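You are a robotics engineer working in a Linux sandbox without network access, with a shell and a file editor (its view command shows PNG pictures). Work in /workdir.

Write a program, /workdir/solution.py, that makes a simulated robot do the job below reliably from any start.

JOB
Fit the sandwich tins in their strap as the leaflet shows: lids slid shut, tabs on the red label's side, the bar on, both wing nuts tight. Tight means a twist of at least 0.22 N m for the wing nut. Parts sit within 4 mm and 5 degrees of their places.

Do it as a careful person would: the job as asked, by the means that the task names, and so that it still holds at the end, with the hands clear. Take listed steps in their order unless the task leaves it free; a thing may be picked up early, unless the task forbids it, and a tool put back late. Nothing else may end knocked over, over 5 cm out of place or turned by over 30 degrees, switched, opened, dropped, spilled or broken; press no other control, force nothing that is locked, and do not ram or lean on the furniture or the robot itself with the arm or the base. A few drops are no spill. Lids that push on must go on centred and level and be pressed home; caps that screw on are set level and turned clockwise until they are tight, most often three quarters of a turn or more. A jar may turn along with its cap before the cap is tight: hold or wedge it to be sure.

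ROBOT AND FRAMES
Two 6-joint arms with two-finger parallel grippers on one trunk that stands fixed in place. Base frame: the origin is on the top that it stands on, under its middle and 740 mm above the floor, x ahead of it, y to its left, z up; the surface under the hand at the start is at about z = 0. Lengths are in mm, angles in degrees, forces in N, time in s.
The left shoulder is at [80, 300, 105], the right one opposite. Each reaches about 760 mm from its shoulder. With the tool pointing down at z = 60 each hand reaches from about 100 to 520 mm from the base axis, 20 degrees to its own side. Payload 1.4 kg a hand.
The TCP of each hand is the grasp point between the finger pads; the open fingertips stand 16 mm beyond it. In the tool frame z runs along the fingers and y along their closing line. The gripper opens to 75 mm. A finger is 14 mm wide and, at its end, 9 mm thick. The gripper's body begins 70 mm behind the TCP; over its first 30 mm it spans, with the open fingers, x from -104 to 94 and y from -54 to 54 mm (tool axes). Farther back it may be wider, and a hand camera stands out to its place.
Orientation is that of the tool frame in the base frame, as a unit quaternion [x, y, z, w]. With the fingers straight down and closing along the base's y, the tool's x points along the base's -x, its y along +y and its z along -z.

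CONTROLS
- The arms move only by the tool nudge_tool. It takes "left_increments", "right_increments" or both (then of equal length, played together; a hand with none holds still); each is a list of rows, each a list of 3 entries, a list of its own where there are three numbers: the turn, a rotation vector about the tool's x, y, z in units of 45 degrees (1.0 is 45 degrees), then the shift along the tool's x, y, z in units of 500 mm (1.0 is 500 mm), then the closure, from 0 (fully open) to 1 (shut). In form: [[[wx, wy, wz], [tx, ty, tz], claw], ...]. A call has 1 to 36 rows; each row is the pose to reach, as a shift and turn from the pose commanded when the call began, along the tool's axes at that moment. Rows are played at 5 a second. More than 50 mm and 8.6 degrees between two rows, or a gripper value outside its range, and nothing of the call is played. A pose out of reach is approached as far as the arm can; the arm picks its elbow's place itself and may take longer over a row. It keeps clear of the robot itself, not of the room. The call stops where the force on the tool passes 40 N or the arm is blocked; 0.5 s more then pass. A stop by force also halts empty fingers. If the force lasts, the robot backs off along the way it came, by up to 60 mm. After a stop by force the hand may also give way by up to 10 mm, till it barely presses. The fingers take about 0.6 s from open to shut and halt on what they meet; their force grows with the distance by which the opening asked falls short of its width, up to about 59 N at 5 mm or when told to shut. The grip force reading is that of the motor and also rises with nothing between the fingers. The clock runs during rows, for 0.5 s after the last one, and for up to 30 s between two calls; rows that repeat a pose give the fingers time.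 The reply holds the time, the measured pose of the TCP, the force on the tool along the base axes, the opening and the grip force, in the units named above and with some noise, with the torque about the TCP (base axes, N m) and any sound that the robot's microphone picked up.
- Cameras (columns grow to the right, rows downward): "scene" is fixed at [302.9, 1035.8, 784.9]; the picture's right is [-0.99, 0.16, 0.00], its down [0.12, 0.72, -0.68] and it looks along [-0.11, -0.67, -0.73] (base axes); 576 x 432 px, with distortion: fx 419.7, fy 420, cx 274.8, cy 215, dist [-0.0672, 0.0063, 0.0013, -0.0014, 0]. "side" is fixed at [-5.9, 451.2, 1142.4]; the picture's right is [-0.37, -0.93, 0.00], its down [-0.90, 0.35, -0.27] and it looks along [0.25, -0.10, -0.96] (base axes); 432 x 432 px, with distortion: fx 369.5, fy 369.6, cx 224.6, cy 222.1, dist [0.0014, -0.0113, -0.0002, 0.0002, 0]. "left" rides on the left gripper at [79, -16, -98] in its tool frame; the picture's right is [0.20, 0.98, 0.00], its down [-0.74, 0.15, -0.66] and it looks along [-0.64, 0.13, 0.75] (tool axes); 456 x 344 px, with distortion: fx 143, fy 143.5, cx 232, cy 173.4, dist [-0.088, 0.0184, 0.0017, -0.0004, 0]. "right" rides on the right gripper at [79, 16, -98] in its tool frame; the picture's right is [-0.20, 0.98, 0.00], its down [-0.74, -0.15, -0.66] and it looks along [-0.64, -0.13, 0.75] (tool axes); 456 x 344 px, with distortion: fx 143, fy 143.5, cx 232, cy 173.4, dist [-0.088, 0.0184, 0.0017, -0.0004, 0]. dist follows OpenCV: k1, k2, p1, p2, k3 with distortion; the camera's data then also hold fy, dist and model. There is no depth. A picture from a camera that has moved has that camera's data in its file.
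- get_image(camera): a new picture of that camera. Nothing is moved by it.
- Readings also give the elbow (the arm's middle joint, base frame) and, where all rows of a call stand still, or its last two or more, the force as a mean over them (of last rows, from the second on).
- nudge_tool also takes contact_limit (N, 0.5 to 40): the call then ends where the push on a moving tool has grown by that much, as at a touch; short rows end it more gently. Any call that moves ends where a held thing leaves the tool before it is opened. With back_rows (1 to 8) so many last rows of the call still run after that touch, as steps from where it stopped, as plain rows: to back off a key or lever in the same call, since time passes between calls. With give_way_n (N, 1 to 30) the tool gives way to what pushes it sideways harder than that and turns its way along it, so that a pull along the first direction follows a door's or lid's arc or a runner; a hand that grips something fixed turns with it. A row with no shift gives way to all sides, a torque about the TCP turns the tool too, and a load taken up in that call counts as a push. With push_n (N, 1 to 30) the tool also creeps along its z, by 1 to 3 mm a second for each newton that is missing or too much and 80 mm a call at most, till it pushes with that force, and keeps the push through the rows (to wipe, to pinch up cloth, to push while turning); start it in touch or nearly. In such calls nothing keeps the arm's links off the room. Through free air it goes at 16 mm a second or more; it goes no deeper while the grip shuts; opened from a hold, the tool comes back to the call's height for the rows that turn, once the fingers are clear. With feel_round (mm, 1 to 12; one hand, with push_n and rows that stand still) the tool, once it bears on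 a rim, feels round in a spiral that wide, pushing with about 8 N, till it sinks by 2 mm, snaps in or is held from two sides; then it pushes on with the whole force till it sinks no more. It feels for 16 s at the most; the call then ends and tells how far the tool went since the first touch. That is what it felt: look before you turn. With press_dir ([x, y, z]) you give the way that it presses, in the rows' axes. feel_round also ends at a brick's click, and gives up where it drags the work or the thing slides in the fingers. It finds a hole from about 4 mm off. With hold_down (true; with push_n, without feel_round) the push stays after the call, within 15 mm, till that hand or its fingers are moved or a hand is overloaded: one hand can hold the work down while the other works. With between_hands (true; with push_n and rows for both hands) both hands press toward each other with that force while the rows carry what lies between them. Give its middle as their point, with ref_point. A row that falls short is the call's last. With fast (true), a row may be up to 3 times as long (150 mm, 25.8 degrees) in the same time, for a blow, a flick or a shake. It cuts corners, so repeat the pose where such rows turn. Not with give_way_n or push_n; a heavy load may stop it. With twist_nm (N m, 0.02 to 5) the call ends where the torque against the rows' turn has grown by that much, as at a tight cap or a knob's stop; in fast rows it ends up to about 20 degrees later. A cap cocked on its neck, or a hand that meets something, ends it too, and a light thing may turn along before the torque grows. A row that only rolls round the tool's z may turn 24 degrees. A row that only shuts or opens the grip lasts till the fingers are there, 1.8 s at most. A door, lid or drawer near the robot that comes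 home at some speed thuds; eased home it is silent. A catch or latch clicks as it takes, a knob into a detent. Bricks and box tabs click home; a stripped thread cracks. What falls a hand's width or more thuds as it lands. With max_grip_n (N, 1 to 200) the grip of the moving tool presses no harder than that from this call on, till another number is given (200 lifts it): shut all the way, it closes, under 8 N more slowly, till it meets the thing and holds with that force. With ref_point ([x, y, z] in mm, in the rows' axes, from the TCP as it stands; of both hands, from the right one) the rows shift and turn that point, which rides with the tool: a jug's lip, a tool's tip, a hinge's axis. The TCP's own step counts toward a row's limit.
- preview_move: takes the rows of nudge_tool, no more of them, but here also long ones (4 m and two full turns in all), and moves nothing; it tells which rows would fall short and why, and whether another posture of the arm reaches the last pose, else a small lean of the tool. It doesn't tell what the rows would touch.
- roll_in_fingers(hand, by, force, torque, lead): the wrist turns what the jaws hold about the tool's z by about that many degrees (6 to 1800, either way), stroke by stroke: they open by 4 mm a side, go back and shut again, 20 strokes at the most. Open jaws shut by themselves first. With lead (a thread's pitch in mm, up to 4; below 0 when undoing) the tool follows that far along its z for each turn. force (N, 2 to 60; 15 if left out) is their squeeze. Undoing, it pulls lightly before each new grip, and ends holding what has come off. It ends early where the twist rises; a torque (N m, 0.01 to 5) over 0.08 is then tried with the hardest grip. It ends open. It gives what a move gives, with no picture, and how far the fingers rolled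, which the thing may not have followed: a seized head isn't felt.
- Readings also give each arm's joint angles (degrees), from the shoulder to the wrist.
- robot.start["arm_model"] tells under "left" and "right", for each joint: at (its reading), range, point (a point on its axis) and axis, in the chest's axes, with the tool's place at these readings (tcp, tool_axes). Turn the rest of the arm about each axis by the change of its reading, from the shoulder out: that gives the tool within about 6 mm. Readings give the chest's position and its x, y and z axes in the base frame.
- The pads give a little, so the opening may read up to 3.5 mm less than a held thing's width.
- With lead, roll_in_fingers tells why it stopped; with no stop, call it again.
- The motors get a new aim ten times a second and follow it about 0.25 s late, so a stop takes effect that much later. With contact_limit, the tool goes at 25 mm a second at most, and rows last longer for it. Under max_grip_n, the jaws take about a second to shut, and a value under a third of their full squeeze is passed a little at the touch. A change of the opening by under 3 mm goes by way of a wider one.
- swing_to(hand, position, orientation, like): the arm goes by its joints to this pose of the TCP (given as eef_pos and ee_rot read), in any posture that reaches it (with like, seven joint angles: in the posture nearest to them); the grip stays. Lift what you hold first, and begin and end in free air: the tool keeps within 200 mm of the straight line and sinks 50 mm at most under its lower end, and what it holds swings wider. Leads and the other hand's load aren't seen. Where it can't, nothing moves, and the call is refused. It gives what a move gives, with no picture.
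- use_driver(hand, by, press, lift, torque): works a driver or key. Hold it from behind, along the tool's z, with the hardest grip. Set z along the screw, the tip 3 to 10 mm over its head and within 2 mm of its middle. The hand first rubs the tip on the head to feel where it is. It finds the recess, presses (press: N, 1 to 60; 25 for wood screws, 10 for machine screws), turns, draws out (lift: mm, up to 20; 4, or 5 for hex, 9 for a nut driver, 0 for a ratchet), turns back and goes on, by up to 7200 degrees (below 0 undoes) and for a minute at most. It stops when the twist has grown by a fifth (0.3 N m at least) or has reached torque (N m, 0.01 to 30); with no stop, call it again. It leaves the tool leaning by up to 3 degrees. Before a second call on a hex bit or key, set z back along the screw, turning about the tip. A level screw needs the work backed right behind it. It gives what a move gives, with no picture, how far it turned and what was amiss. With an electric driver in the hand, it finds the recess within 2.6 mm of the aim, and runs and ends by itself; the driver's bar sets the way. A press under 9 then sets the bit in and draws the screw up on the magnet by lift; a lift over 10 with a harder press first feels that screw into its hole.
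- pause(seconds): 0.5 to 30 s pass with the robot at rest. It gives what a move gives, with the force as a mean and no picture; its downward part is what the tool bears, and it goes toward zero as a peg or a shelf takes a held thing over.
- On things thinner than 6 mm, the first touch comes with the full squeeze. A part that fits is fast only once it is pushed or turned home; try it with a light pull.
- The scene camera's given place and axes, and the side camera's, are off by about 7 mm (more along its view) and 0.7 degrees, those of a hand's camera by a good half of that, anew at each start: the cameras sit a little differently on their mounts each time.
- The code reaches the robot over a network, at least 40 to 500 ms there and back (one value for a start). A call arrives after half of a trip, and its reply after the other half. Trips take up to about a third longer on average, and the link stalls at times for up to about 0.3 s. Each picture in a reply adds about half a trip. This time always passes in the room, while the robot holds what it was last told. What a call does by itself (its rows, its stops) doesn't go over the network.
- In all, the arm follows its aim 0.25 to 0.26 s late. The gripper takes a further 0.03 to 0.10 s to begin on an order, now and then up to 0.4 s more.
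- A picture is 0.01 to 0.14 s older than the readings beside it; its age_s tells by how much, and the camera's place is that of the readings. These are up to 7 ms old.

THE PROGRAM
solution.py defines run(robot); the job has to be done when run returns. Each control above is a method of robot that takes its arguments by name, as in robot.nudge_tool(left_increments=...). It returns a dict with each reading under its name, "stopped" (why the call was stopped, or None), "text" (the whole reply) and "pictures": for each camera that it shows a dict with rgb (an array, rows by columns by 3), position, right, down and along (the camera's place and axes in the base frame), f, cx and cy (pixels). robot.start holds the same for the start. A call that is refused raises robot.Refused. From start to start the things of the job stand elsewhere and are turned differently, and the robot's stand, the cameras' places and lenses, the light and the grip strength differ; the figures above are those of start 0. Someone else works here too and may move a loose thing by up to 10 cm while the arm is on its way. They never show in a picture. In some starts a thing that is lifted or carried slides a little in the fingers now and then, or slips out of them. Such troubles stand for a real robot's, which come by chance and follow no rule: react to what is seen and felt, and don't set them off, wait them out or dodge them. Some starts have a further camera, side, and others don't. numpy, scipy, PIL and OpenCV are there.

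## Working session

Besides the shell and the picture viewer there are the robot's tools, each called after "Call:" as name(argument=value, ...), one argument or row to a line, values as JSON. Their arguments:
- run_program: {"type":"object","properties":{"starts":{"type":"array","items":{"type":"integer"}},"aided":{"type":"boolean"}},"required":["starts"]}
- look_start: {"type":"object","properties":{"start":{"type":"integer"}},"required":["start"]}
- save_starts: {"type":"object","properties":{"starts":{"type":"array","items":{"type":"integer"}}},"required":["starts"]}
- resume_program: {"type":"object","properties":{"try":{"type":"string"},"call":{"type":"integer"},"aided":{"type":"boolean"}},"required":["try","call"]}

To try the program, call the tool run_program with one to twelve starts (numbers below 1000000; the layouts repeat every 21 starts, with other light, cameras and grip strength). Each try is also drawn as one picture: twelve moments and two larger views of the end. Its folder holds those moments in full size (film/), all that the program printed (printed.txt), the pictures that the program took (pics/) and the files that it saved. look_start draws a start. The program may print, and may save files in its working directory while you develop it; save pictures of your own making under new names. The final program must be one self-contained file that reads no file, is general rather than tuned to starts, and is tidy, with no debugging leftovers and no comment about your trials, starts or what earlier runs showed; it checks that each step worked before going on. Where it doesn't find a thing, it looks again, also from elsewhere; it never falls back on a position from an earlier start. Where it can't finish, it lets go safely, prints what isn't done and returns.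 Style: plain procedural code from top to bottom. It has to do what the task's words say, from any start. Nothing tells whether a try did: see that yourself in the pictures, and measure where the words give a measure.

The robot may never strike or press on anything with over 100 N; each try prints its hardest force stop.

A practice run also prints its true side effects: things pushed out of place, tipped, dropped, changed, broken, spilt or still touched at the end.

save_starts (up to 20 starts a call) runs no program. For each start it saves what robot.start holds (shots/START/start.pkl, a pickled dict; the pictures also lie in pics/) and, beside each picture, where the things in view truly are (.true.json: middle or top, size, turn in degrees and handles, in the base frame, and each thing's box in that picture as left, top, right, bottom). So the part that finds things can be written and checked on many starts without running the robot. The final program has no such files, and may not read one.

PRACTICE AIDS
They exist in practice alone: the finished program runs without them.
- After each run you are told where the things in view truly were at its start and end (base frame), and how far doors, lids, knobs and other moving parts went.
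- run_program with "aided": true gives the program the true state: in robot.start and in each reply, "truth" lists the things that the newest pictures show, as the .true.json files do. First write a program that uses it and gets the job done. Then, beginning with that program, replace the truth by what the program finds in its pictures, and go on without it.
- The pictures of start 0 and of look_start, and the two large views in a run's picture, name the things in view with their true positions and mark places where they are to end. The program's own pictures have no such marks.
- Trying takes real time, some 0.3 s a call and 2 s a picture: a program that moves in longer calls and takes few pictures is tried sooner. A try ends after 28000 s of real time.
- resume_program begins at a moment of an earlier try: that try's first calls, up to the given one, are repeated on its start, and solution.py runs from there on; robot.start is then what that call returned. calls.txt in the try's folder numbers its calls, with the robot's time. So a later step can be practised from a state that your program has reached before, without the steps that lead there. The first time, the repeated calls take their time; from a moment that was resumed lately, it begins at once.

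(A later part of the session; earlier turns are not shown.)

```bash
cd /workdir; cat src/g_steps.py src/h_run.py
```

```text
# ---------------------------------------------------------------- the steps of the leaflet

LID_TRAVEL = 93.0  # from where only the lid's front edge lies on the tin
BAR_LIMITS = 3.5, 4, 2, 1, 3, 1.5
PITCH = 1.0
TIGHT, TWIST_AIM = .28, .33  # N m; both leave a margin over what the job asks, for the noise of the reading


def on(parent, x=0.0, y=0.0, z=0.0):
    return place_of(parent) @ shift(x, y, z)


def sits_at(thing, pose, limits):
    return not is_astray(thing) and (np.abs(off_by(thing, pose)) < limits).all()


def leave(thing, parent, height):
    """Let go of a thing on its parent, draw back and look at it."""
    let_go(thing, parent, height)
    doubt(S["strap"], ON_TABLE)
    move(above(here(), HOVER[thing["kind"]]))
    look()
    say('left', thing['kind'], step_between(np.eye(4), thing['pose']), thing['fit'])


def take_as_loose(thing):
    """A thing did not stay where it was fitted: find out where it is."""
    put(thing, None, place_of(thing) @ shift(z=-place_of(thing)[2, 3]), 7 * ON_TABLE, CREEP)
    locate(thing)


def seat_tin(tin, pocket):
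    def seat(height=0.0):
        return on(S["strap"], 0, pocket, TIN_SEAT + height)

    if not bring(tin, lambda held: [seat(height) @ held for height in (30, 0)]):
        return False
    if not (home_in(tin, lambda: seat(25), 1) and lower(tin, seat) and sits_at(tin, seat(), (4, 4, 3, 4, 4, 4))):
        move(above(here(), 30))
        return False
    leave(tin, S["strap"], TIN_SEAT)
    return sits_at(tin, seat(), (3.5, 3.5, 2, 3, 3, 4))


def lid_track(tin, back, height=0.0):
    return on(tin, -back, 0, LID_SEAT + height)


def slide(lid, tin, back, height, force, slack):
    """Slide the held lid along its track. Tells whether it is then in line, and within the slack of that place."""
    press(tool_for(lid, lid_track(tin, back, height)), force)
    doubt(tin, ON_TABLE)
    doubt(S["strap"], 1.5 * ON_TABLE)
    held = see_held(lid)
    say('lid', off_by(lid, lid_track(tin, 0)), lid['fit'], tin['fit'], S['reply']['left_wrist_force'])
    return held and sits_at(lid, lid_track(tin, max(back, 0)), (slack, 2.5, 4, 3, 7, 4))


def start_lid(lid, tin):
    """Press the lid's front edge on the tin's rim and slide its rails under the lips. Tells whether they went in."""
    places = (LID_TRAVEL, 12), (LID_TRAVEL, 0), (0, 0)
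    if not bring(lid, lambda held: [lid_track(tin, *place) @ held for place in places]):
        return False
    if not home_in(lid, lambda: lid_track(tin, LID_TRAVEL, 5), .9):
        return False
    return slide(lid, tin, LID_TRAVEL, -2.2, 10, 5) and slide(lid, tin, 68, -2.2, 8, 13)


def slide_lid(lid, tin):
    started = grasp(lid, S["hold"]) if lid["parent"] is tin else start_lid(lid, tin) and slide(lid, tin, 45, -1, 8, 25)
    if started and slide(lid, tin, 8, -1, 8, 25):
        for force, gap in ((6, .8), (8, 1.5), (10, 2.5)):
            if slide(lid, tin, -7, -1, force, 20) and off_by(lid, lid_track(tin, 0))[X] > -gap:
                leave(lid, tin, LID_SEAT)
                return sits_at(lid, lid_track(tin, 0), (3.5, 3, 2, 3, 3, 4))
    if is_held(lid):
        press(tool_for(lid, lid_track(tin, LID_TRAVEL + 3, off_by(lid, lid_track(tin, 0))[Z])), 15)
        move(above(here(), 15))
    return False


def gauge_bar(bar):
    """Look at the ends of the bar, which the hand camera cannot see once the bar is held."""
    set_opening(FULL_OPENING)
    for end in STUDS:
        if abs(off_by(bar, place_of(S["strap"]))[3 + Z]) > 90:
            put(bar, bar["parent"], bar["pose"] @ turn(Z, 180), 2 * ON_TABLE, CREEP)
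        views = [on(bar, -45, end, 95) @ pointing(0, tilt) for tilt in (10, 20, 30, 40, 50)]
        views = [view for view in views if awkwardness([view], FULL_OPENING, obstacles()) < 5]
        if views:
            travel(views[0])
            locate(bar)
            say('gauge', off_by(bar, place_of(S["strap"])), bar['fit'])
    if bar["parent"] is None:
        S["rests"].append(place_of(bar))


def lay_bar(bar, strap):
    def level(height):
        return on(strap, 0, 0, height)

    if not is_held(bar):
        gauge_bar(bar)
        if sits_at(bar, level(POST_TOP), BAR_LIMITS):
            put(bar, strap, shift(z=POST_TOP), ON_TABLE, CREEP)
            return True
    if not bring(bar, lambda held: [level(height) @ held for height in (STUD_TOP + 10, POST_TOP)]):
        return False
    if not home_in(bar, lambda: level(STUD_TOP + 4), .6):
        return False
    for radius in (0, 4, 7):
        if radius:
            rub(bar, level(POST_TOP), radius)
        if lower(bar, lambda: level(POST_TOP)):
            break
    if not sits_at(bar, level(POST_TOP), (4, 7, 2.5, 1.5, 4, 1.5)):
        move(tool_for(bar, level(STUD_TOP + 20)))
        return False
    bar["pose"] = inverse(here()) @ level(POST_TOP)
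    leave(bar, strap, POST_TOP)
    return sits_at(bar, level(POST_TOP), BAR_LIMITS)


def over_stud(stud, height, roll, held):
    """The tool's pose when it holds a nut at this height on a stud, rolled so far from the arm's plane."""
    x, y = on(S["strap"], y=stud)[:2, 3]
    azimuth = np.degrees(np.arctan2(y - FOOT[1, 3], x - FOOT[0, 3]))
    return shift(x, y, height) @ turn(Z, azimuth + roll - heading(held @ turn(Z, 90)) + 90) @ held


def roll_at(stud, tool):
    return (heading(tool @ turn(Z, 90)) - heading(over_stud(stud, 0, 0, tool) @ turn(Z, 90)) + 180) % 360 - 180


def leave_on_stud(nut, stud):
    """Open the fingers clear of the wings. The nut stays on its stud."""
    pose = inverse(place_of(S["strap"])) @ place_of(nut)
    set_opening(50)
    height = np.clip(pose[2, 3], NUT_SEAT, THREAD_START)
    put(nut, S["strap"], shift(0, stud, height) @ turn(Z, heading(pose)), (.5, .5, 1, 1, 1, 6), (.1, .1, .3, .1, .1, 1))
    doubt(S["strap"], .5 * ON_TABLE)


def start_nut(nut, stud):
    """Put a nut on its stud and lower it to the thread."""
    def centred(height):
        return over_stud(stud, height, 0, inverse(nut["pose"])) @ nut["pose"]

    if not bring(nut, lambda held: [over_stud(stud, height, 0, held) for height in (STUD_TOP + 10, THREAD_START)]):
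        return False
    if (home_in(nut, lambda: centred(STUD_TOP + 3), .7) and lower(nut, lambda: centred(THREAD_START))
            and sits_at(nut, centred(THREAD_START), (3.5, 3.5, 3, 8, 8, 180))):
        leave_on_stud(nut, stud)
        return True
    move(tool_for(nut, centred(STUD_TOP + 10)))
    return False


def plan_strokes(nut, stud):
    """How far the wrist can roll to either side at a stud, and the grips to use. Quarter turns take two grips."""
    boxes = obstacles(without=nut)
    for limit, tilt in [(90, 0), (90, 10), (45, 10), (45, 20), (45, 30), (45, 40)]:
        held = across_wings(tilt)["held"]
        poses = [over_stud(stud, height, roll, held)
                 for height in (NUT_SEAT, THREAD_START) for roll in np.linspace(-limit - 8, limit + 8, 7)]
        if awkwardness(poses, 50, boxes) < 10:
            say('strokes', limit, tilt)
            return limit, both_ways([across_wings(tilt)] + [across_hub(tilt)] * (limit < 90))
    raise Trouble("no room to turn a nut")


def arc(stud, held, height, start, end, step):
    """Tool poses about a stud from one roll to another, sinking with the thread when they turn clockwise."""
    rolls = np.linspace(start, end, int(abs(end - start) / step) + 2)[1:]
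    return [over_stud(stud, height - PITCH * max(start - roll, 0) / 360, roll, held) for roll in rolls]


def regrip_nut(nut, stud, limit, grips):
    """Wind the open hand back and shut it on the nut. Tells whether it holds the nut."""
    rolls = [roll_at(stud, place_of(nut) @ hold["pose"]) for hold in grips]
    roll, hold = max((entry for entry in zip(rolls, grips) if entry[0] < limit + 8), key=lambda entry: entry[0])
    follow(arc(stud, hold["held"], place_of(nut)[2, 3] + 1, roll_at(stud, here()), roll, 6))
    picture = look()
    if not fits(nut):
        best_fit(nut, picture, S["strap"], [nut["pose"] @ turn(Z, angle) for angle in range(-60, 100, 20)],
                 (.5, .5, 2, 1, 1, 10), nut["drift"])
    roll = roll_at(stud, place_of(nut) @ hold["pose"])
    say('regrip', hold['width'], roll, step_between(np.eye(4), nut['pose']), nut['fit'])
    if abs(roll) > limit + 15:
        return False
    move(over_stud(stud, place_of(nut)[2, 3], roll, hold["held"]))
    return close_on(nut, hold)


def wring_nut(stud, limit, friction):
    """Turn the held nut on in small steps until it is tight or the grip begins to give. Gives the most twist read."""
    axis, tool, twists = shift(*on(S["strap"], y=stud)[:2, 3]), here(), [0.0]
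    for angle in np.arange(4, min(roll_at(stud, tool) + limit + 10, 29), 3):
        follow([axis @ turn(Z, -angle) @ inverse(axis) @ tool] * 4, in_touch=True)
        twists.append(S["reply"]["left_wrist_torque"][Z] - friction)
        if not max(twists) - .07 < twists[-1] < TWIST_AIM:
            break
    say('wring', roll_at(stud, tool), S['reply']['left_grasp_force'], np.array(twists) * 100)
    return max(twists)


def tighten_nut(nut, stud):
    """Turn a nut stroke by stroke until it resists, then wring it. Tells whether it is tight and down on the bar."""
    limit, grips = plan_strokes(nut, stud)
    running, tight = [], False
    for _ in range(int(12 * 180 / limit)):
        if tight or not any(regrip_nut(nut, stud, limit, grips) for _ in range(3)):
            break
        stroke = arc(stud, S["hold"]["held"], place_of(nut)[2, 3] - .8, roll_at(stud, here()), -limit, 6)
        if follow(stroke, twist_nm=.2):
            tight = wring_nut(stud, limit, np.median(running or [.1])) > TIGHT
        else:
            running.append(S["reply"]["left_wrist_torque"][Z])
        leave_on_stud(nut, stud)
    move(above(here(), HOVER["nut"]))
    look()
    say('tight', tight, len(running), step_between(np.eye(4), nut['pose']), nut['fit'])
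    return tight and place_of(nut)[2, 3] < NUT_SEAT + 3


def fit_nut(nut, stud):
    if nut["parent"] is not S["strap"] and not start_nut(nut, stud):
        return False
    return tighten_nut(nut, stud)


# ---------------------------------------------------------------- the job

def complete(step, kind, place):
    """Fit the nearest loose thing of a kind that can be gripped. After two failed attempts it is taken anew."""
    thing = min((t for t in known(kind) if not t["done"]),
                key=lambda t: (not ranked_grips(t, place_of(t), obstacles(without=t)), from_shoulder(t)))
    for attempt in range(6):
        if step(thing, place):
            thing["done"] = True
            return
        say('AGAIN', kind)
        if is_held(thing) and (attempt % 2 or is_empty()):
            put_aside(thing)
        elif root(thing) is S["strap"] and is_astray(thing):
            take_as_loose(thing)
    raise Trouble("could not fit a " + kind)


def withdraw():
    """Set down what is still in the hand and move it clear."""
    for thing in filter(is_held, known()):
        with suppress(Trouble, S["robot"].Refused):
            put_aside(thing)
    with suppress(S["robot"].Refused):
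        move(above(here(), 30))
        travel(overlook(10))


def run(robot):
    begin(robot)
    try:
        park_right_arm()
        travel(SURVEY[0])
        calibrate_camera()
        search_table()
        S["rests"] = [place_of(bar) for bar in known("bar")]
        for pocket in POCKETS:
            complete(seat_tin, "tin", pocket)
        for tin in sorted(known("tin"), key=lambda tin: tin["pose"][1, 3]):
            complete(slide_lid, "lid", tin)
        complete(lay_bar, "bar", S["strap"])
        for stud in STUDS:
            complete(fit_nut, "nut", stud)
    except (Trouble, robot.Refused) as trouble:
        left = [t["kind"] for t in S["things"] if not t["done"] and t["kind"] in GRIPS]
        print(f"Stopped: {trouble}. Not fitted: {', '.join(left)}.")
    withdraw()
```

```bash
cd /workdir; cat src/b_see.py
```

```text
# ---------------------------------------------------------------- the things and their errors

COUNTS = dict(strap=1, leaflet=1, tin=4, lid=4, bar=1, nut=2)
ON_TABLE = np.array([1, 1, 0, 0, 0, .6])  # the ways in which a thing that stands can be off
CREEP = .15 * ON_TABLE  # how far it may have gone from one picture to the next


def set_up(robot):
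    kinds = ["camera"] + [kind for kind, count in COUNTS.items() for _ in range(count)]
    things = [dict(kind=kind, parent=None, pose=None, drift=np.zeros(6), fit=None, done=False, failed=[],
                   errors=slice(len(ARM_SPREAD) + 6 * i, len(ARM_SPREAD) + 6 * i + 6)) for i, kind in enumerate(kinds)]
    S.clear()
    S.update(robot=robot, hand=dict(kind="hand"), camera=things[0], strap=things[1], things=things[1:], grip=0.0,
             arm=np.zeros(len(ARM_SPREAD)), spread=np.diag(np.r_[ARM_SPREAD, np.zeros(6 * len(things))] ** 2))
    note_reply(robot.start)
    S.update(looked_from=S["joints"], aim=S["joints"], way=np.zeros(6), rests=[], mounts=[])
    put(S["camera"], S["hand"], given_mount(robot.start["pictures"]["left"]), (3, 3, 3, .4, .4, .4))


def read_pose(reply, hand="left"):
    return frame(reply[hand + "_eef_pos"], Rotation.from_quat(reply[hand + "_ee_rot"]).as_matrix())


def given_pose(picture):
    axes = np.transpose([picture["right"], picture["down"], picture["along"]])
    return frame(picture["position"], Rotation.from_matrix(axes).as_matrix())


def given_mount(picture):
    """Where the robot takes its camera to be on the tool, as a mean over all pictures up to this one."""
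    S["mounts"].append(step_between(read_pose(S["reply"]), given_pose(picture)))
    return twist(np.median(S["mounts"], axis=0))


def note_reply(reply):
    S.update(reply=reply, joints=solve_joints(read_pose(reply)), width=reply["left_grip_width"])


def root(thing):
    """The thing that stands on the table or is held and that carries this one."""
    return thing if thing["parent"] is None or thing["parent"] is S["hand"] else root(thing["parent"])


def known(*kinds):
    return [t for t in S["things"] if root(t)["pose"] is not None and (not kinds or t["kind"] in kinds)]


def family(thing):
    return [t for t in known() if root(t) is thing]


def put(thing, parent, pose, spread, drift=0.0):
    """Note that a thing sits so on its parent (None is the table), give or take the spread."""
    errors = thing["errors"]
    thing.update(parent=parent, pose=pose, drift=np.zeros(6) + drift)
    S["spread"][errors, :] = S["spread"][:, errors] = 0
    doubt(thing, spread)


def doubt(thing, spread):
    """Widen a thing's spread; it is given in the thing's own axes or, if it is held, in the tool's."""
    axes = adjoint(inverse(thing["pose"])) if is_held(thing) else np.eye(6)
    S["spread"][thing["errors"], thing["errors"]] += axes @ np.diag(np.square(spread, dtype=float)) @ axes.T


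def is_held(thing):
    return thing["parent"] is S["hand"] and thing is not S["camera"]


def place_of(thing):
    if thing is None:
        return np.eye(4)
    if thing is S["hand"]:
        return tool_at(S["joints"])
    return place_of(thing["parent"]) @ thing["pose"]


def is_upright(thing):
    """Whether a loose thing stands as it should on the table, or on the bar's rest."""
    return np.allclose(place_of(thing)[2], (0, 0, 1, REST_TOP * (thing["kind"] == "bar")), atol=.05)


def sway(thing):
    """The twist of a thing, in the table's axes, for each of the filter's unknowns."""
    rates = np.zeros((6, len(S["spread"])))
    if thing is S["hand"]:
        back = inverse(place_of(thing))
        for i, change in enumerate(np.eye(len(ARM_SPREAD)) * 1e-3):
            moved = tool_at(S["joints"], S["arm"] + change) @ back
            rates[:, i] = np.r_[moved[:3, 3], np.degrees(moved[[2, 0, 1], [1, 2, 0]])] * 1e3
    elif thing is not None:
        rates += sway(thing["parent"])
        rates[:, thing["errors"]] += adjoint(place_of(thing))
    return rates


def correct(change):
    S["arm"] = S["arm"] + change[:len(ARM_SPREAD)]
    for thing in [S["camera"]] + known():
        thing["pose"] = thing["pose"] @ twist(change[thing["errors"]])


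def forget_play():
    """The joints' play changes as the arm moves."""
    kept = np.ones(len(S["spread"]))
    kept[PLAY] = .85 * np.exp(-np.abs(S["joints"] - S["looked_from"]).max() / 20)
    S["arm"] = S["arm"] * kept[:len(ARM_SPREAD)]
    S["spread"] = S["spread"] * np.outer(kept, kept)
    S["spread"][PLAY, PLAY] += np.diag((1 - kept[PLAY] ** 2) * ARM_SPREAD[PLAY] ** 2)
    S["looked_from"] = S["joints"]


# ---------------------------------------------------------------- fitting shapes to pictures

FIT_STAGES = ((12, (7, 5, 3.5, 2.5)), (6, (2.5, 1.8, 1.2)), (3, (1, .7)))  # px: reach, then blurs
GOOD_FIT = dict(strap=.55, tin=.55, lid=.55, bar=.55, nut=.46)  # the share of its edges that must show
CLEAR_FIT = dict(strap=.55, tin=.65, lid=.65, bar=.72, nut=.58)  # the same, for a thing at a new place
ENOUGH_EDGE = 8


def take_picture():
    picture = dict(S["robot"].get_image(camera="left")["pictures"]["left"])
    colours = cv2.cvtColor(np.float32(picture["rgb"]) / 255, cv2.COLOR_RGB2YCrCb) * np.float32([255, 400, 400])
    S["joints"] = solve_joints(given_pose(picture) @ inverse(given_mount(picture)))
    picture.update(joints=S["joints"], fingers=make_shape(finger_pieces(S["width"]), 1),
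                   colours=cv2.GaussianBlur(colours, (0, 0), .5))
    return picture


def project(picture, points):
    k1, k2, p1, p2 = picture["dist"][:4]
    depth = np.maximum(points[..., 2], 1.0)
    x, y = points[..., 0] / depth, points[..., 1] / depth
    r2 = x * x + y * y
    radial = 1 + k1 * r2 + k2 * r2 * r2
    return np.stack([picture["f"] * (x * radial + 2 * p1 * x * y + p2 * (r2 + 2 * x * x)) + picture["cx"],
                     picture["fy"] * (y * radial + 2 * p2 * x * y + p1 * (r2 + 2 * y * y)) + picture["cy"]], -1)


def in_picture(picture, points, border=4):
    pixels = project(picture, points)
    limit = np.array(picture["rgb"].shape[1::-1]) - 1 - border
    return (points[..., 2] > 10) & ((pixels > border) & (pixels < limit)).all(-1)


def cast_rays(scene, rays):
    """Depth, paint and surface normal of what unit rays from the camera meet first."""
    depth, paint, normal = np.full(len(rays), 1e4), np.zeros(len(rays), int), np.zeros((len(rays), 3))
    for shape, pose in scene:
        eye = inverse(pose)[:3, 3]
        for solid in shape["solids"]:
            middle = carry(pose, solid["middle"])
            tangent = middle @ middle - solid["radius"] ** 2
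            near = np.flatnonzero(rays @ middle > (np.sqrt(tangent) if tangent > 0 else -1e9))
            normals = solid["planes"][:, :3] @ pose[:3, :3].T
            slope = rays[near] @ normals.T + 1e-12
            meets = -(solid["planes"] @ np.r_[eye, 1]) / slope
            entries = np.where(slope < 0, meets, -1e9)
            entry = entries.max(1)
            hit = (0 < entry) & (entry < np.where(slope > 0, meets, 1e9).min(1)) & (entry < depth[near])
            face = entries[hit].argmax(1)
            depth[near[hit]], paint[near[hit]], normal[near[hit]] = entry[hit], solid["paints"][face], normals[face]
    return depth, paint, normal


def outline(picture, shape, pose):
    """Points about 3 px apart on the edges that face the camera, and their directions, in its axes."""
    to_eye = inverse(pose)[:3, 3] - shape["points"]
    a, b = shape["normals"]
    faces_a, faces_b = (to_eye * a).sum(1) > 0, (to_eye * b).sum(1) > 0
    shown = (faces_a != faces_b) | (faces_a & ((a * b).sum(1) < .6))
    points, along = carry(pose, shape["points"][shown]), shape["along"][shown] @ pose[:3, :3].T
    inside = in_picture(picture, points)
    points, along = points[inside], along[inside]
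    run = np.cumsum(np.linalg.norm(project(picture, points + along) - project(picture, points), axis=1))
    chosen = np.diff(run // 3, prepend=0) > 0
    return points[chosen], along[chosen]


def expected_edges(picture, things):
    """The edge points of these things that nothing hides, with what should show on their two sides."""
    view = inverse(place_of(S["camera"]))
    hand = view @ place_of(S["hand"])
    parts = {id(t): (SHAPES[t["kind"]], view @ place_of(t)) for t in known(*SHAPES)}
    parts[id(S["hand"])] = (picture["fingers"], hand)
    outlines = [outline(picture, *parts[id(t)]) for t in things]
    owner = np.repeat(np.arange(len(things)), [len(points) for points, _ in outlines])
    points, along = (np.vstack(part) for part in zip(*outlines))
    pixels = project(picture, points)
    tangent = project(picture, points + .01 * along) - pixels
    across = tangent[:, ::-1] * (-1, 1) / np.linalg.norm(tangent, axis=1, keepdims=True)
    sideways = np.cross(points, along)
    sideways /= np.linalg.norm(sideways, axis=1, keepdims=True)
    gain = ((project(picture, points + .01 * sideways) - pixels) * across).sum(1, keepdims=True) / .01
    rays = np.vstack([points + offset * sideways / gain for offset in (-2.5, -.15, .15, 2.5)])
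    scene = list(parts.values()) + [(SHAPES["gripper"], hand)]
    depth, paint, normal = cast_rays(scene, rays / np.linalg.norm(rays, axis=1, keepdims=True))
    depth, paint, normal = depth.reshape(4, -1), paint.reshape(4, -1), normal.reshape(4, -1, 3)
    changes = (paint[1:] != paint[:-1]) | ((paint[1:] != WOOD) & ((normal[1:] * normal[:-1]).sum(2) < .6))
    distance = np.linalg.norm(points, axis=1)
    seen = changes[1] & (np.abs(depth[1:3].min(0) - distance) < .6 + .008 * distance)
    weight = np.where(paint[1] != paint[2], 1, .25) * np.where(changes[0] | changes[2], .4, 1)
    rates = np.c_[sideways * gain, np.radians(np.cross(points, sideways * gain))]
    edges = dict(owner=owner, pixels=pixels, across=across, rates=rates, weight=weight,
                 contrast=CONTRAST[paint[1], paint[2]])
    return {name: values[seen] for name, values in edges.items()}


def search_edges(picture, edges, reach):
    """Offsets and credit of the three strongest edges that the picture shows across each expected one."""
    offsets = np.arange(-reach - 1, reach + 1.1, .5)
    profile = 0
    for sidestep in (-1, 0, 1):
        start = edges["pixels"] + sidestep * edges["across"][:, ::-1] * (1, -1)
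        path = np.float32(start[:, None] + offsets[:, None] * edges["across"][:, None])
        profile = profile + cv2.remap(picture["colours"], path, None, cv2.INTER_CUBIC, None, cv2.BORDER_REPLICATE) / 3
    change = profile[:, 2:] - profile[:, :-2]
    size = np.linalg.norm(change, axis=2) * np.where((change * edges["contrast"][:, None]).sum(2) >= 0, 1, .1)
    before, here, after = size[:, :-2], size[:, 1:-1], size[:, 2:]
    strength = np.where((here > before) & (here >= after), here, 0)
    place = offsets[2:-2] + .25 * (before - after) / np.minimum(before - 2 * here + after, -1e-6)
    best = np.argsort(-strength, 1)[:, :3]
    place, strength = np.take_along_axis(place, best, 1), np.take_along_axis(strength, best, 1)
    return np.clip(place, -reach, reach), np.minimum(strength / 12, 1) ** 2 * np.sqrt(strength / (strength[:, :1] + 1e-6))


def fit_shapes(picture, things):
    """Correct the filter by the edges of these things. Gives the share of each one's edges that was
    found, or None for a thing that hardly shows."""
    prior, total = S["spread"], np.zeros(len(S["spread"]))
    for reach, blurs in FIT_STAGES:
        edges = expected_edges(picture, things)
        if not len(edges["owner"]):
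            return [None] * len(things)
        place, credit = search_edges(picture, edges, reach)
        to_view, camera = adjoint(inverse(place_of(S["camera"]))), sway(S["camera"])
        rates = np.zeros((len(place), len(total)))
        for i, thing in enumerate(things):
            own = edges["owner"] == i
            rates[own] = edges["rates"][own] @ (to_view @ (sway(thing) - camera))
        unsure = np.maximum(1.5 * np.sqrt(np.abs(((rates @ prior) * rates).sum(1))), .7)
        change = np.zeros(len(total))
        for blur in np.repeat(blurs, 3):
            blur = np.minimum(blur, unsure)
            miss = place - (rates @ change)[:, None]
            likely = credit * np.exp(-.5 * (miss / blur[:, None]) ** 2)
            found = edges["weight"] * likely.sum(1) / (likely.sum(1) + .15)
            weighted = rates.T * (found / (2 * blur) ** 2)
            after = np.linalg.solve(np.eye(len(total)) + prior @ (weighted @ rates), prior)
            target = (likely * miss).sum(1) / (likely.sum(1) + 1e-9) + rates @ (total + change)
            change = after @ (weighted @ target) - total
        correct(change)
        total += change
    S["spread"] = (after + after.T) / 2
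    expected, found = (np.bincount(edges["owner"], w, len(things)) for w in (edges["weight"], found))
    return [f / e if e >= ENOUGH_EDGE else None for f, e in zip(found, expected)]


def remember():
    return S["arm"], S["spread"].copy(), [dict(t) for t in [S["camera"]] + S["things"]]


def recall(memory):
    S.update(arm=memory[0], spread=memory[1].copy())
    for thing, before in zip([S["camera"]] + S["things"], memory[2]):
        thing.update(before)


def match(picture, things=None):
    """Fit the things to a picture, leaving out those that are not where they are expected.
    Each one's "fit" then tells the share of its edges that was found, or is None if it hardly shows."""
    S["joints"] = picture["joints"]
    forget_play()
    things = things or known(*SHAPES)
    for thing in things:
        doubt(thing, thing["drift"])
    memory, shares = remember(), []
    while things:
        fits = list(zip(things, fit_shapes(picture, things)))
        shares += fits
        spare = [(t, share - GOOD_FIT[t["kind"]]) for t, share in fits if share is not None]
        worst = min([margin for _, margin in spare], default=0)
        if worst >= 0:
            break
        things = [t for t, margin in spare if margin > min(worst + .15, 0)]
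        recall(memory)
    for thing, share in shares:
        thing["fit"] = share


def share_found(thing):
    """The mean fit of a thing and of what it carries."""
    return np.mean([t["fit"] for t in family(thing) or [thing] if t["fit"] is not None] or [0])


def fits(thing):
    return share_found(thing) >= GOOD_FIT[thing["kind"]]


def is_astray(thing):
    """Whether a thing should show in the last picture and clearly does not."""
    return thing["fit"] is not None and share_found(thing) < GOOD_FIT[thing["kind"]] - .12
```

```bash
cd /workdir; cat src/c_find.py; cat dev/y4.py; cat dev/build.py; cat dev/sum.sh dev/L.sh; ls dev
```

```text
# ---------------------------------------------------------------- finding things by their colours

CELL = 3.0
WORK_AREA = (-120, 930, -380, 950)
ROBOT_FEET = ((10, 110, 190, 410), (0, 120, -430, -170), (-60, 60, -60, 60))


def patch(colour, heights, area, hole=(0, 0, 0, 0)):
    """A rectangle (x0, x1, y0, y1) of a thing, less a hole, that shows a colour at all of these heights."""
    return colour, heights, area, hole


# For each kind: the headings to try, and its patches. A minus before a colour means anything else.
PATTERNS = dict(
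    strap=(range(0, 360, 4), [patch("-wood", (14,), (-53, 53, -192, 192)), patch("red", (13,), (-58, -48, -45, 45)),
                              patch("wood", (10,), (-75, 75, -215, 215), (-58, 58, -197, 197))]),
    leaflet=(range(0, 360, 4), [patch("light", (0,), (4, 60, -200, 200)),
                                patch("wood", (0,), (-16, -3, -210, 210)),
                                patch("wood", (0,), (4, 25, -275, 275), (0, 30, -240, 240))]),
    tin=(range(0, 180, 6), [patch("brass", (4, 24, 46), (-49, 49, -24, 24)),
                            patch("-brass", (4, 24, 46), (-62, 62, -38, 38), (-53, 53, -29, 29))]),
    lid=(range(0, 360, 8), [patch("-wood", (7,), (-50, 50, -30, 30)), patch("red", (16,), (-47, -20, -4, 4)),
                            patch("wood", (5,), (-63, 63, -43, 43), (-54, 54, -34, 34))]),
    bar=(range(0, 180, 2), [patch("blue", (20,), (-10, 10, -192, 192)),
                            patch("-blue", (20,), (-25, 25, -210, 210), (-14, 14, -195, 195))]),
    nut=(range(0, 180, 15), [patch("plain", (7,), (-5, 5, -11, 11)),
                             patch("wood", (7,), (-30, 30, -33, 33), (-19, 19, -23, 23))]))
LEAST_SCORE = .12


def ramp(values, low, high):
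    return np.clip((values - low) / (high - low), 0, 1)


def silhouette(picture, parts):
    """The pixels that these shapes cover, given their poses in the camera's axes."""
    mask = np.zeros(picture["rgb"].shape[:2], np.uint8)
    for shape, pose in parts:
        for solid in shape["solids"]:
            own = (shape["points"] @ solid["planes"][:, :3].T + solid["planes"][:, 3]).max(1) < .01
            points = carry(pose, shape["points"][own])
            if (ahead := points[:, 2] > 10).any():
                pixels = np.clip(project(picture, points[ahead]), -999, 999)
                cv2.fillConvexPoly(mask, cv2.convexHull(np.int32(pixels)), 1)
    return mask


def colour_maps(picture):
    """How much each pixel looks like each colour. The gripper serves as the neutral grey.
    The hand and the lids that are already shut leave no free view."""
    if "maps" not in picture:
        view = inverse(S["camera"]["pose"])
        hand = silhouette(picture, [(picture["fingers"], view), (SHAPES["gripper"], view)])
        view = view @ inverse(tool_at(picture["joints"]))
        lids = silhouette(picture, [(SHAPES["lid"], view @ place_of(t)) for t in known("lid") if t["done"]])
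        red, green, blue = cv2.split(np.log(cv2.GaussianBlur(np.float32(picture["rgb"]), (0, 0), .6) + 8))
        u, v, bright = (channel - np.median(channel[hand > 0]) for channel in (red - green, blue - green, green))
        maps = dict(brass=ramp(-v, .4, .6) * ramp(-v - u, 0, .2), red=ramp(u, .3, .55) * ramp(u + v, 0, .2),
                    blue=ramp(v - u, .3, .6), free=cv2.dilate(hand | lids, np.ones((9, 9))) == 0)
        glare = ramp(np.float32(picture["rgb"][..., 0]), 240, 252)
        warm = ramp(u - v + .06 * glare, .11, .2)
        coloured = np.minimum(maps["brass"] + maps["red"] + maps["blue"], 1)
        maps.update(wood=warm * (1 - coloured), plain=(1 - warm) * (1 - coloured))
        picture["maps"] = dict(maps, light=maps["plain"] * ramp(bright, .5, .8))
    return picture["maps"]


def cells(area):
    """The x and y of each cell of a rectangle."""
    return np.meshgrid(np.arange(area[0], area[1], CELL), np.arange(area[2], area[3], CELL), indexing="ij")


def colour_layer(pictures, colour, height, area):
    """A colour as seen from above at one height, mostly from the nearest and steepest pictures."""
    x, y = cells(area)
    total, weight = np.full(x.shape, .3e-6), np.full(x.shape, 1e-6)
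    for picture in pictures:
        camera = tool_at(picture["joints"]) @ S["camera"]["pose"]
        points = carry(inverse(camera), np.dstack([x, y, np.full(x.shape, height)]))
        pixels, maps = np.float32(project(picture, points)), colour_maps(picture)
        free, shown = (cv2.remap(np.float32(maps[name]), pixels, None, cv2.INTER_LINEAR) for name in ("free", colour))
        share = free * (points[..., 2] > 10) * (camera[2, 3] / np.linalg.norm(points, axis=2)) ** 5
        total, weight = total + share * shown, weight + share
    return np.float32(total / weight)


def within(x, y, area, margin=0.0):
    return (x > area[0] - margin) & (x < area[1] + margin) & (y > area[2] - margin) & (y < area[3] + margin)


def covered(kind, pose, x, y, margin):
    """Which cells lie within the margin of the area that a thing of this kind covers at this pose."""
    local = carry(inverse(pose), np.dstack([x, y, np.zeros(x.shape)]))
    area = (0, 900, -230, 230) if kind == "leaflet" else PATTERNS[kind][1][0][2]
    return within(local[..., 0], local[..., 1], area, margin)


def likely_places(kind, pictures, area):
    """Scores and poses at which the colours look like a thing of this kind, away from known things, best first."""
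    headings, patches = PATTERNS[kind]
    layers = []
    for colour, heights, _, _ in patches:
        layer = np.min([colour_layer(pictures, colour.lstrip("-"), z, area) for z in heights], axis=0)
        layers.append(1 - layer if colour.startswith("-") else layer)
    size = CELL * np.ceil(max(np.hypot(np.abs(p[2][:2]).max(), p[2][3]) for p in patches) / CELL)
    square = cells((-size, size + 1, -size, size + 1))
    x, y = cells(area)
    best, best_heading = np.zeros(x.shape), np.zeros(x.shape)
    for angle in headings:
        local = np.tensordot(turn(Z, -angle)[:2, :2], square, 1)
        score = 1
        for layer, (_, _, outer, hole) in zip(layers, patches):
            mask = np.float32(within(*local, outer) & ~within(*local, hole))
            score = score * cv2.filter2D(layer, -1, mask / mask.sum(), borderType=cv2.BORDER_CONSTANT)
        best_heading[score > best] = angle
        best = np.maximum(best, score)
    for other in known():
        if not is_held(other):
            best[covered(other["kind"], place_of(other), x, y, 8)] = 0
    for robot_part in ROBOT_FEET:
        best[within(x, y, robot_part)] = 0
    places = []
    while best.max() > LEAST_SCORE and len(places) < 8:
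        cell = np.unravel_index(best.argmax(), best.shape)
        pose = shift(x[cell], y[cell], REST_TOP * (kind == "bar")) @ turn(Z, best_heading[cell])
        places.append((best[cell], pose))
        best[covered(kind, pose, x, y, 20)] = 0
    return places


def clearest(pictures, thing):
    """The pictures in the order of how much they show of a thing."""
    def shown(picture):
        S["joints"] = picture["joints"]
        return expected_edges(picture, family(thing))["weight"].sum()
    return sorted(pictures, key=shown, reverse=True)


def best_fit(thing, picture, parent, guesses, spread, drift):
    """Fit a thing to a picture from each of these poses and keep the best. Tells whether it fits."""
    before, results = remember(), []
    for pose in guesses:
        recall(before)
        put(thing, parent, pose, spread, drift)
        match(picture, family(thing) or [thing])
        results.append((share_found(thing), remember()))
    recall(max(results, key=lambda result: result[0])[1])
    return fits(thing)


def fit_on_table(thing, picture, pose):
    if thing["kind"] != "nut":
        return best_fit(thing, picture, None, [pose], 7 * ON_TABLE, CREEP)
    guesses = [pose @ turn(Z, angle) @ shift(y=aside) for angle in range(0, 180, 20) for aside in (0, -8, 8)]
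    return best_fit(thing, picture, None, guesses, (5, 5, 0, 0, 0, 12), CREEP)


def find(things, pictures, area=WORK_AREA):
    """Put things of one kind at the places that look most like them and where their edges show."""
    kind, missing = things[0]["kind"], list(things)
    for thing in things:
        thing["pose"] = None
    for _, pose in likely_places(kind, pictures, area):
        thing = missing[0]
        put(thing, None, pose, 7 * ON_TABLE)
        if kind in SHAPES and not any(fit_on_table(thing, p, pose) for p in clearest(pictures, thing)[:2]):
            thing["pose"] = None
        elif not (missing := missing[1:]):
            break
    S["joints"] = pictures[-1]["joints"]


def around(pose, distance):
    x, y = pose[:2, 3]
    return x - distance, x + distance, y - distance, y + distance


def slants(axis, angle, *heights):
    return [(turn(axis, side * angle), height) for side, height in product((-1, 1), heights)]


# How a thing that fell can come to lie: turned so about its middle, which is then this high.
MIDDLE = dict(tin=24, lid=4, bar=4, nut=7)
LIES = dict(
    tin=slants(X, 25, 34) + slants(Y, 18, 38) + slants(X, 55, 38) + slants(X, 90, 25, 46) + [(np.eye(4), 47)],
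    lid=slants(Y, 12, 16) + slants(Y, 30, 30) + slants(X, 25, 18, 40) + [(np.eye(4), z) for z in (28, 54)],
    bar=slants(X, 5, 22, 70) + slants(Y, 90, 24) + [(np.eye(4), z) for z in (4, 18, 58, 72)],
    nut=[(turn(Z, angle) @ turn(Y, 72), 8) for angle in range(0, 360, 30)])


def mean_fit(thing, pictures):
    """Fit a thing to each picture that shows it. Gives the mean share of its edges that was found."""
    shares = []
    for picture in pictures * 2:
        match(picture, [thing])
        shares += [] if thing["fit"] is None else [thing["fit"]]
    return np.mean(shares[len(shares) // 2:] or [0])


def find_fallen(thing, pictures):
    """Find a thing near its last place, however it lies. Tells whether it shows."""
    kind, was, before = thing["kind"], place_of(thing), remember()
    thing["pose"] = None
    trials = []
    for place in [was] + [pose for _, pose in likely_places(kind, pictures, around(was, 220))[:3]]:
        put(thing, None, place, 7 * ON_TABLE)
        picture = clearest(pictures, thing)[0]
        eye = (tool_at(picture["joints"]) @ S["camera"]["pose"])[:3, 3]
        sight = carry(place, (0, 0, MIDDLE[kind])) - eye
        fit_on_table(thing, picture, shift(*place[:2, 3], REST_TOP * (kind == "bar")) @ turn(Z, heading(place)))
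        trials.append((share_found(thing), .06, remember()))
        for lie, height in LIES[kind]:
            recall(before)
            middle = shift(*eye + sight * (height - eye[2]) / sight[2]) @ turn(Z, heading(place))
            best_fit(thing, picture, None, [middle @ lie @ shift(z=-MIDDLE[kind])], (9, 9, 9, 13, 13, 13), .2)
            trials.append((share_found(thing), 0, remember()))
        recall(before)
    results = []
    for _, bonus, memory in sorted(trials, key=lambda trial: -trial[0] - trial[1])[:5]:
        recall(memory)
        share = mean_fit(thing, pictures)
        sunk = carry(thing["pose"], body_points(kind))[:, 2].min() < -6
        results.append((0 if sunk else share + bonus, remember()))
    share, memory = max(results, key=lambda result: result[0])
    say('FALLEN', kind, [round(r[0], 2) for r in results], step_between(np.eye(4), memory[2][1 + [t is thing for t in S['things']].index(True)]['pose']))
    recall(memory if share > GOOD_FIT[kind] + .06 else before)
    S["joints"] = pictures[-1]["joints"]
    return share > GOOD_FIT[kind] + .06


def find_strap(pictures):
    """Find the strap in one picture and follow it through the others, which teaches the errors of the arm."""
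    strap = S["strap"]
    strap["pose"] = None
    memory = remember()
    places = [(*place, picture) for picture in pictures
              for place in likely_places("strap", [picture], around(tool_at(picture["joints"]), 380))[:1]]
    for _, pose, first in sorted(places, key=lambda place: -place[0]):
        if best_fit(strap, first, None, [pose], 30 * ON_TABLE, CREEP):
            shares = []
            for picture in sorted(pictures, key=lambda p: np.linalg.norm(p["joints"] - first["joints"])):
                match(picture, family(strap))
                shares += [share_found(strap)] if strap["fit"] else []
            if len(shares) > 2 and np.median(shares) > .65:
                return
        recall(memory)
job=run
def run(robot):
    try: job(robot)
    finally: dump()
import sys,glob,pickle,base64
src=''.join(open(f).read() for f in sorted(glob.glob('/workdir/src/[a-z]_*.py')))
src+=open('/workdir/dev/wrap.py').read()+open('/workdir/dev/'+sys.argv[1]).read()
if len(sys.argv)>2:
    C=pickle.load(open('/workdir/runs/%s/log.pkl'%sys.argv[2],'rb')); k=int(sys.argv[3])
    src=src.replace('RESUME=None','RESUME=%r'%base64.b64encode(C[k+1][3]).decode()); print(C[k][0],C[k][4],'|',C[k+1][0],C[k+1][4])
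compile(src,'solution.py','exec'); open('/workdir/solution.py','w').write(src)
cd /workdir/runs; for r in $1; do echo "== $r"; grep -E "AGAIN|LOST|REFIND|FALLEN|NO PLAN|UNFIT|BAD|ROUTE -[0-9]{2}|heard|left the tool|passed its|STUDS|replan|blocked" $r/log.txt | grep -v preview | sed 's/np.float64//g; s/array//; s/stopped in row//; s/; the commanded.*//' | cut -c1-125 | head -${2:-14}; done
awk -v a=$2 -v b=$3 '{n=substr($1,2)+0} n>=a&&n<=b' /workdir/runs/$1/log.txt | grep -v "preview\|^#[0-9]*   ! [a-z_>]*$" | sed 's/np.float64//g; s/array//; s/left hand out of reach, approached as far as the arm can/SHORT/; s/; the commanded.*//' | cut -c1-${4:-150}
L.sh
bar.txt
build.py
cal.py
calls.py
cover.py
crop.py
ed.py
kin.py
lay.py
lib.py
lid.txt
m1.py
m10.py
m11.py
m2.py
m3.py
m4.py
m5.py
m6.py
m7.py
m8.py
m9.py
meas.py
models0.py
mont.py
nut.txt
o1.txt
o2.txt
poses.pkl
raw.py
resp.pkl
sd.pkl
show.py
strap.txt
sum.sh
t1.py
t10.py
t11.py
t12.py
t13.py
t14.py
t15.py
t16.py
t17.py
t18.py
t19.py
t2.py
t20.py
t21.py
t22.py
t23.py
t24.py
t25.py
t26.py
t27.py
t28.py
t3.py
t4.py
t5.py
t6.py
t7.py
t8.py
t9.py
tin.txt
vis0.py
wrap.py
x1.py
x2.py
x3.py
x4.py
x5.py
xlib.py
y1.py
y2.py
y3.py
y4.py
y5.py
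y6.py
y7.py
y8.py
y9.py
```

```bash
cd /workdir/dev; cat wrap.py show.py calls.py t18.py t28.py; cat lib.py | head -60; ls ../runs/024_start127 ../runs/024_start127/film; bash L.sh 024_start127 278 292
```

```text
# ---- development only
import pickle, time, base64, zlib, traceback, sys
CALLS=[]; LOG=open('log.txt','w')
np.set_printoptions(precision=1,suppress=True,linewidth=200)
def slim(r):
    r=dict(r); r['pictures']={c:{k:v for k,v in p.items() if k!='rgb'} for c,p in r.get('pictures',{}).items()}; r.pop('arm_model',None); return r
class Logged:
    def __init__(s,robot): s.r=robot; s.start=robot.start; s.Refused=robot.Refused; CALLS.append(('start',{},slim(robot.start),None,''))
    def __getattr__(s,name):
        def call(**kw):
            state=snapshot(); where='>'.join(f.name for f in traceback.extract_stack()[:-1] if f.name in globals() and f.name not in('run','send','follow','take_picture'))
            r=getattr(s.r,name)(**kw)
            if name=='preview_move': return r
            CALLS.append((name,kw,slim(r),state,where))
            if name!='get_image':
                notes=[l for l in r['text'].split('\n') if l and not l.startswith(('clock','left_','right_','chest','left joints','right joints','truth','stops so far'))]
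                if notes or r['stopped']: say('  !','>'.join(where.split('>')[-2:]),*[n[:14] if 'as much as was asked' in n else n[:200] for n in notes])
            return r
        return call
def snapshot():
    return zlib.compress(pickle.dumps({k:v for k,v in S.items() if k not in('robot','reply')}),1)
def dump(): CALLS.append(('end',{},{},snapshot(),'')); pickle.dump(CALLS,open('log.pkl','wb')); LOG.close()
def say(*a,quiet=False): quiet or print('#%d'%(len(CALLS)-1),*[round(x,2) if isinstance(x,float) else x for x in a],file=LOG,flush=True)
RESUME=None
def begin(robot):
    if RESUME:
        S.update(pickle.loads(zlib.decompress(base64.b64decode(RESUME)))); S['robot']=Logged(robot); S['reply']=robot.start
    else: set_up(Logged(robot))
from lib import *
import zlib
def restore(C,k):
    S.clear(); S.update(pickle.loads(zlib.decompress(C[k][3])))
def shot(C,run,k,sc=1,over=True,crop=None):
    while C[k][0]!="get_image": k-=1
    restore(C,k); p=picture_at(C,run,k); restore(C,k+1)
    fit=' '.join('%s%d'%(t['kind'][0],t['fit']*100) for t in known() if t['fit'] and (is_held(t) or t['fit']<.6))
    return draw(p,None if over else [],sc,'%d %s %s'%(k,C[k][4].split('>')[-2:][0],fit),crop)
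if __name__=='__main__':
    run=sys.argv[1]; C=load(run); sc=int(sys.argv[2][0]); over='n' not in sys.argv[2]
    ks=[]
    for a in sys.argv[3:]:
        if '-' in a: lo,hi=map(int,a.split('-')); ks+=[k for k in range(lo,min(hi+1,len(C))) if C[k][0]=='get_image']
        else: ks.append(int(a))
    mont([shot(C,run,k,sc,over) for k in ks],min(len(ks),{1:3,2:2}.get(sc,1)))
from show import *
run=sys.argv[1]; C=load(run); lo,hi=int(sys.argv[2]),int(sys.argv[3])
for k in range(lo,min(hi+1,len(C)-1)):
    n,kw,r,st,wh=C[k]; wh='>'.join(wh.split('>')[-3:])
    if n=='get_image':
        restore(C,k+1); print(k,'PIC',wh,' '.join('%s%d'%(t['kind'][0],t['fit']*100) for t in known() if t['fit'] is not None))
    else:
        print(k,wh,len(kw.get('left_increments',[])),{a:b for a,b in kw.items() if 'incre' not in a} or '',r['left_eef_pos'],'F',r['left_wrist_force'],'Tz',r['left_wrist_torque'][2],'w',r['left_grip_width'],(r['stopped'] or '')[:60])
from show import *
run=sys.argv[1]; C=load(run)
for k in range(int(sys.argv[2]),int(sys.argv[3])):
    r=C[k][2]; restore(C,k+1)
    if 'left_eef_pos' in r: print(k,np.array(r['left_joint angles']),solve_joints(read_pose(r)),S['aim'],r['clock'])
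    else:
        p=r['pictures']['left']; print(k,'pic',p.get('age_s'),S['joints'],[ (a,b) for a,b in r.items() if a not in('pictures','text')])
from show import *
run=sys.argv[1]; C=load(run); k=int(sys.argv[2])
while 'travel' not in C[k][4]: k+=1
restore(C,k); start=here(); j=k
while 'travel' in C[j][4]: j+=1
boxes=obstacles(); w=S['width']; restore(C,j); goal=here(); restore(C,k)
print(joints_for(start),joints_for(goal),start[:3,3],goal[:3,3],'w',w)
routes = [[start, goal]] + [[start, above(start, h), above(goal, h), goal] for h in (25, 55, 90)]
for h in (30, 70): routes.append([start, above(start, h), drawn_in(start), drawn_in(goal), above(goal, h), goal])
for r in routes: print([round(min(clearance(p,w,boxes) for p in swing(a,b,14))) for a,b in zip(r,r[1:])])
import sys,pickle,time,glob,os,json
for f in sorted(glob.glob('/workdir/src/[a-z]_*.py')): exec(compile(open(f).read(),f,'exec'))
np.set_printoptions(precision=2,suppress=True,linewidth=200)
def load(run):
    C=pickle.load(open('/workdir/runs/%s/log.pkl'%run,'rb'))
    return C
def rgb(C,run,i,cam='left'):
    fs=sorted(glob.glob('/workdir/runs/%s/pics/*_%s.png'%(run,cam)),key=lambda f:int(os.path.basename(f).split('_')[0]))
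    idx=[k for k,c in enumerate(C) if c[0]=='get_image' and c[1]['camera']==cam]
    return cv2.imread(fs[len(fs)-len(idx)+idx.index(i)])[...,::-1].copy()
class Fake:
    def __init__(s,C,run): s.C=C; s.run=run; s.start=C[0][2]; s.i=0
    def get_image(s,camera):
        r=s.C[s.i][2]; return dict(r,pictures={camera:dict(r['pictures'][camera],rgb=rgb(s.C,s.run,s.i,camera))})
def picture_at(C,run,i):
    S['robot']=Fake(C,run); S['robot'].i=i
    S['width']=[c[2]['left_grip_width'] for c in C[:i] if 'left_grip_width' in c[2]][-1]
    S['reply']=[c[2] for c in C[:i] if 'left_eef_pos' in c[2]][-1]; S.setdefault('mounts',[])
    return take_picture()
def mont(ims,cols,out='a'):
    h=max(i.shape[0] for i in ims); w=max(i.shape[1] for i in ims)
    ims=[cv2.copyMakeBorder(i,0,h-i.shape[0],0,w-i.shape[1],0) for i in ims]
    while len(ims)%cols: ims.append(np.zeros_like(ims[0]))
    cv2.imwrite('/workdir/view/'+out+'.png',np.vstack([np.hstack(ims[r:r+cols]) for r in range(0,len(ims),cols)]))
def draw(pic,things=None,sc=2,name=None,crop=None):
    im=cv2.resize(np.ascontiguousarray(pic['rgb'][...,::-1]),None,fx=sc,fy=sc,interpolation=cv2.INTER_CUBIC)
    things=known(*SHAPES) if things is None else things
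    if things:
        S['joints']=pic['joints']; E=expected_edges(pic,things)
        if len(E['owner']):
            pl,cr=search_edges(pic,E,3); ok=(cr*np.exp(-.5*(pl/.7)**2)).sum(1)>.1
            for u,o in zip(E['pixels'],ok): cv2.circle(im,tuple(int(x*16) for x in (u+.5)*sc-.5),5*sc,(0,255,0) if o else (0,0,255),-1,cv2.LINE_AA,4)
    if crop: im=im[crop[1]*sc:crop[3]*sc,crop[0]*sc:crop[2]*sc]
    im=np.ascontiguousarray(im[::-1,::-1])
    if name is not None: cv2.putText(im,str(name),(4,16),0,.5,(255,0,255),1)
    return im
def say(*a,**k): pass
../runs/024_start127:
calls.txt
film
film.png
log.pkl
log.txt
pics
printed.txt
solution.py

../runs/024_start127/film:
00_0s.png
01_36s.png
02_88s.png
03_136s.png
04_218s.png
05_307s.png
06_384s.png
07_532s.png
08_746s.png
09_986s.png
10_1103s.png
11_1284s.png
#281 grip lid [ 0.1  0.1 -0.7 -0.   0.   0. ] 0.83 [-1.7, 0.9, 0.8]
#284 held 60.6 [ 0.3 -0.1  0.3 -0.1  0.5 -0.1] 0.82
#284 carry lid 24 10 [23, 22, 26, 26, 22, 22, 30, 31, 57, 75, 75, 75, 61]
#287 REFIND strap (([ 12.5, 216.9,  -0. ,  -0. ,   0. , -17. ]), (0.75))
#287 SLIP? lid 0.69 0.83 [-0.6 -0.1  1.2  0.   2.5  0. ]
#287 carry lid 17 10 [76, 71, 31, 22, 22, 22, 22, 55, 61]
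```

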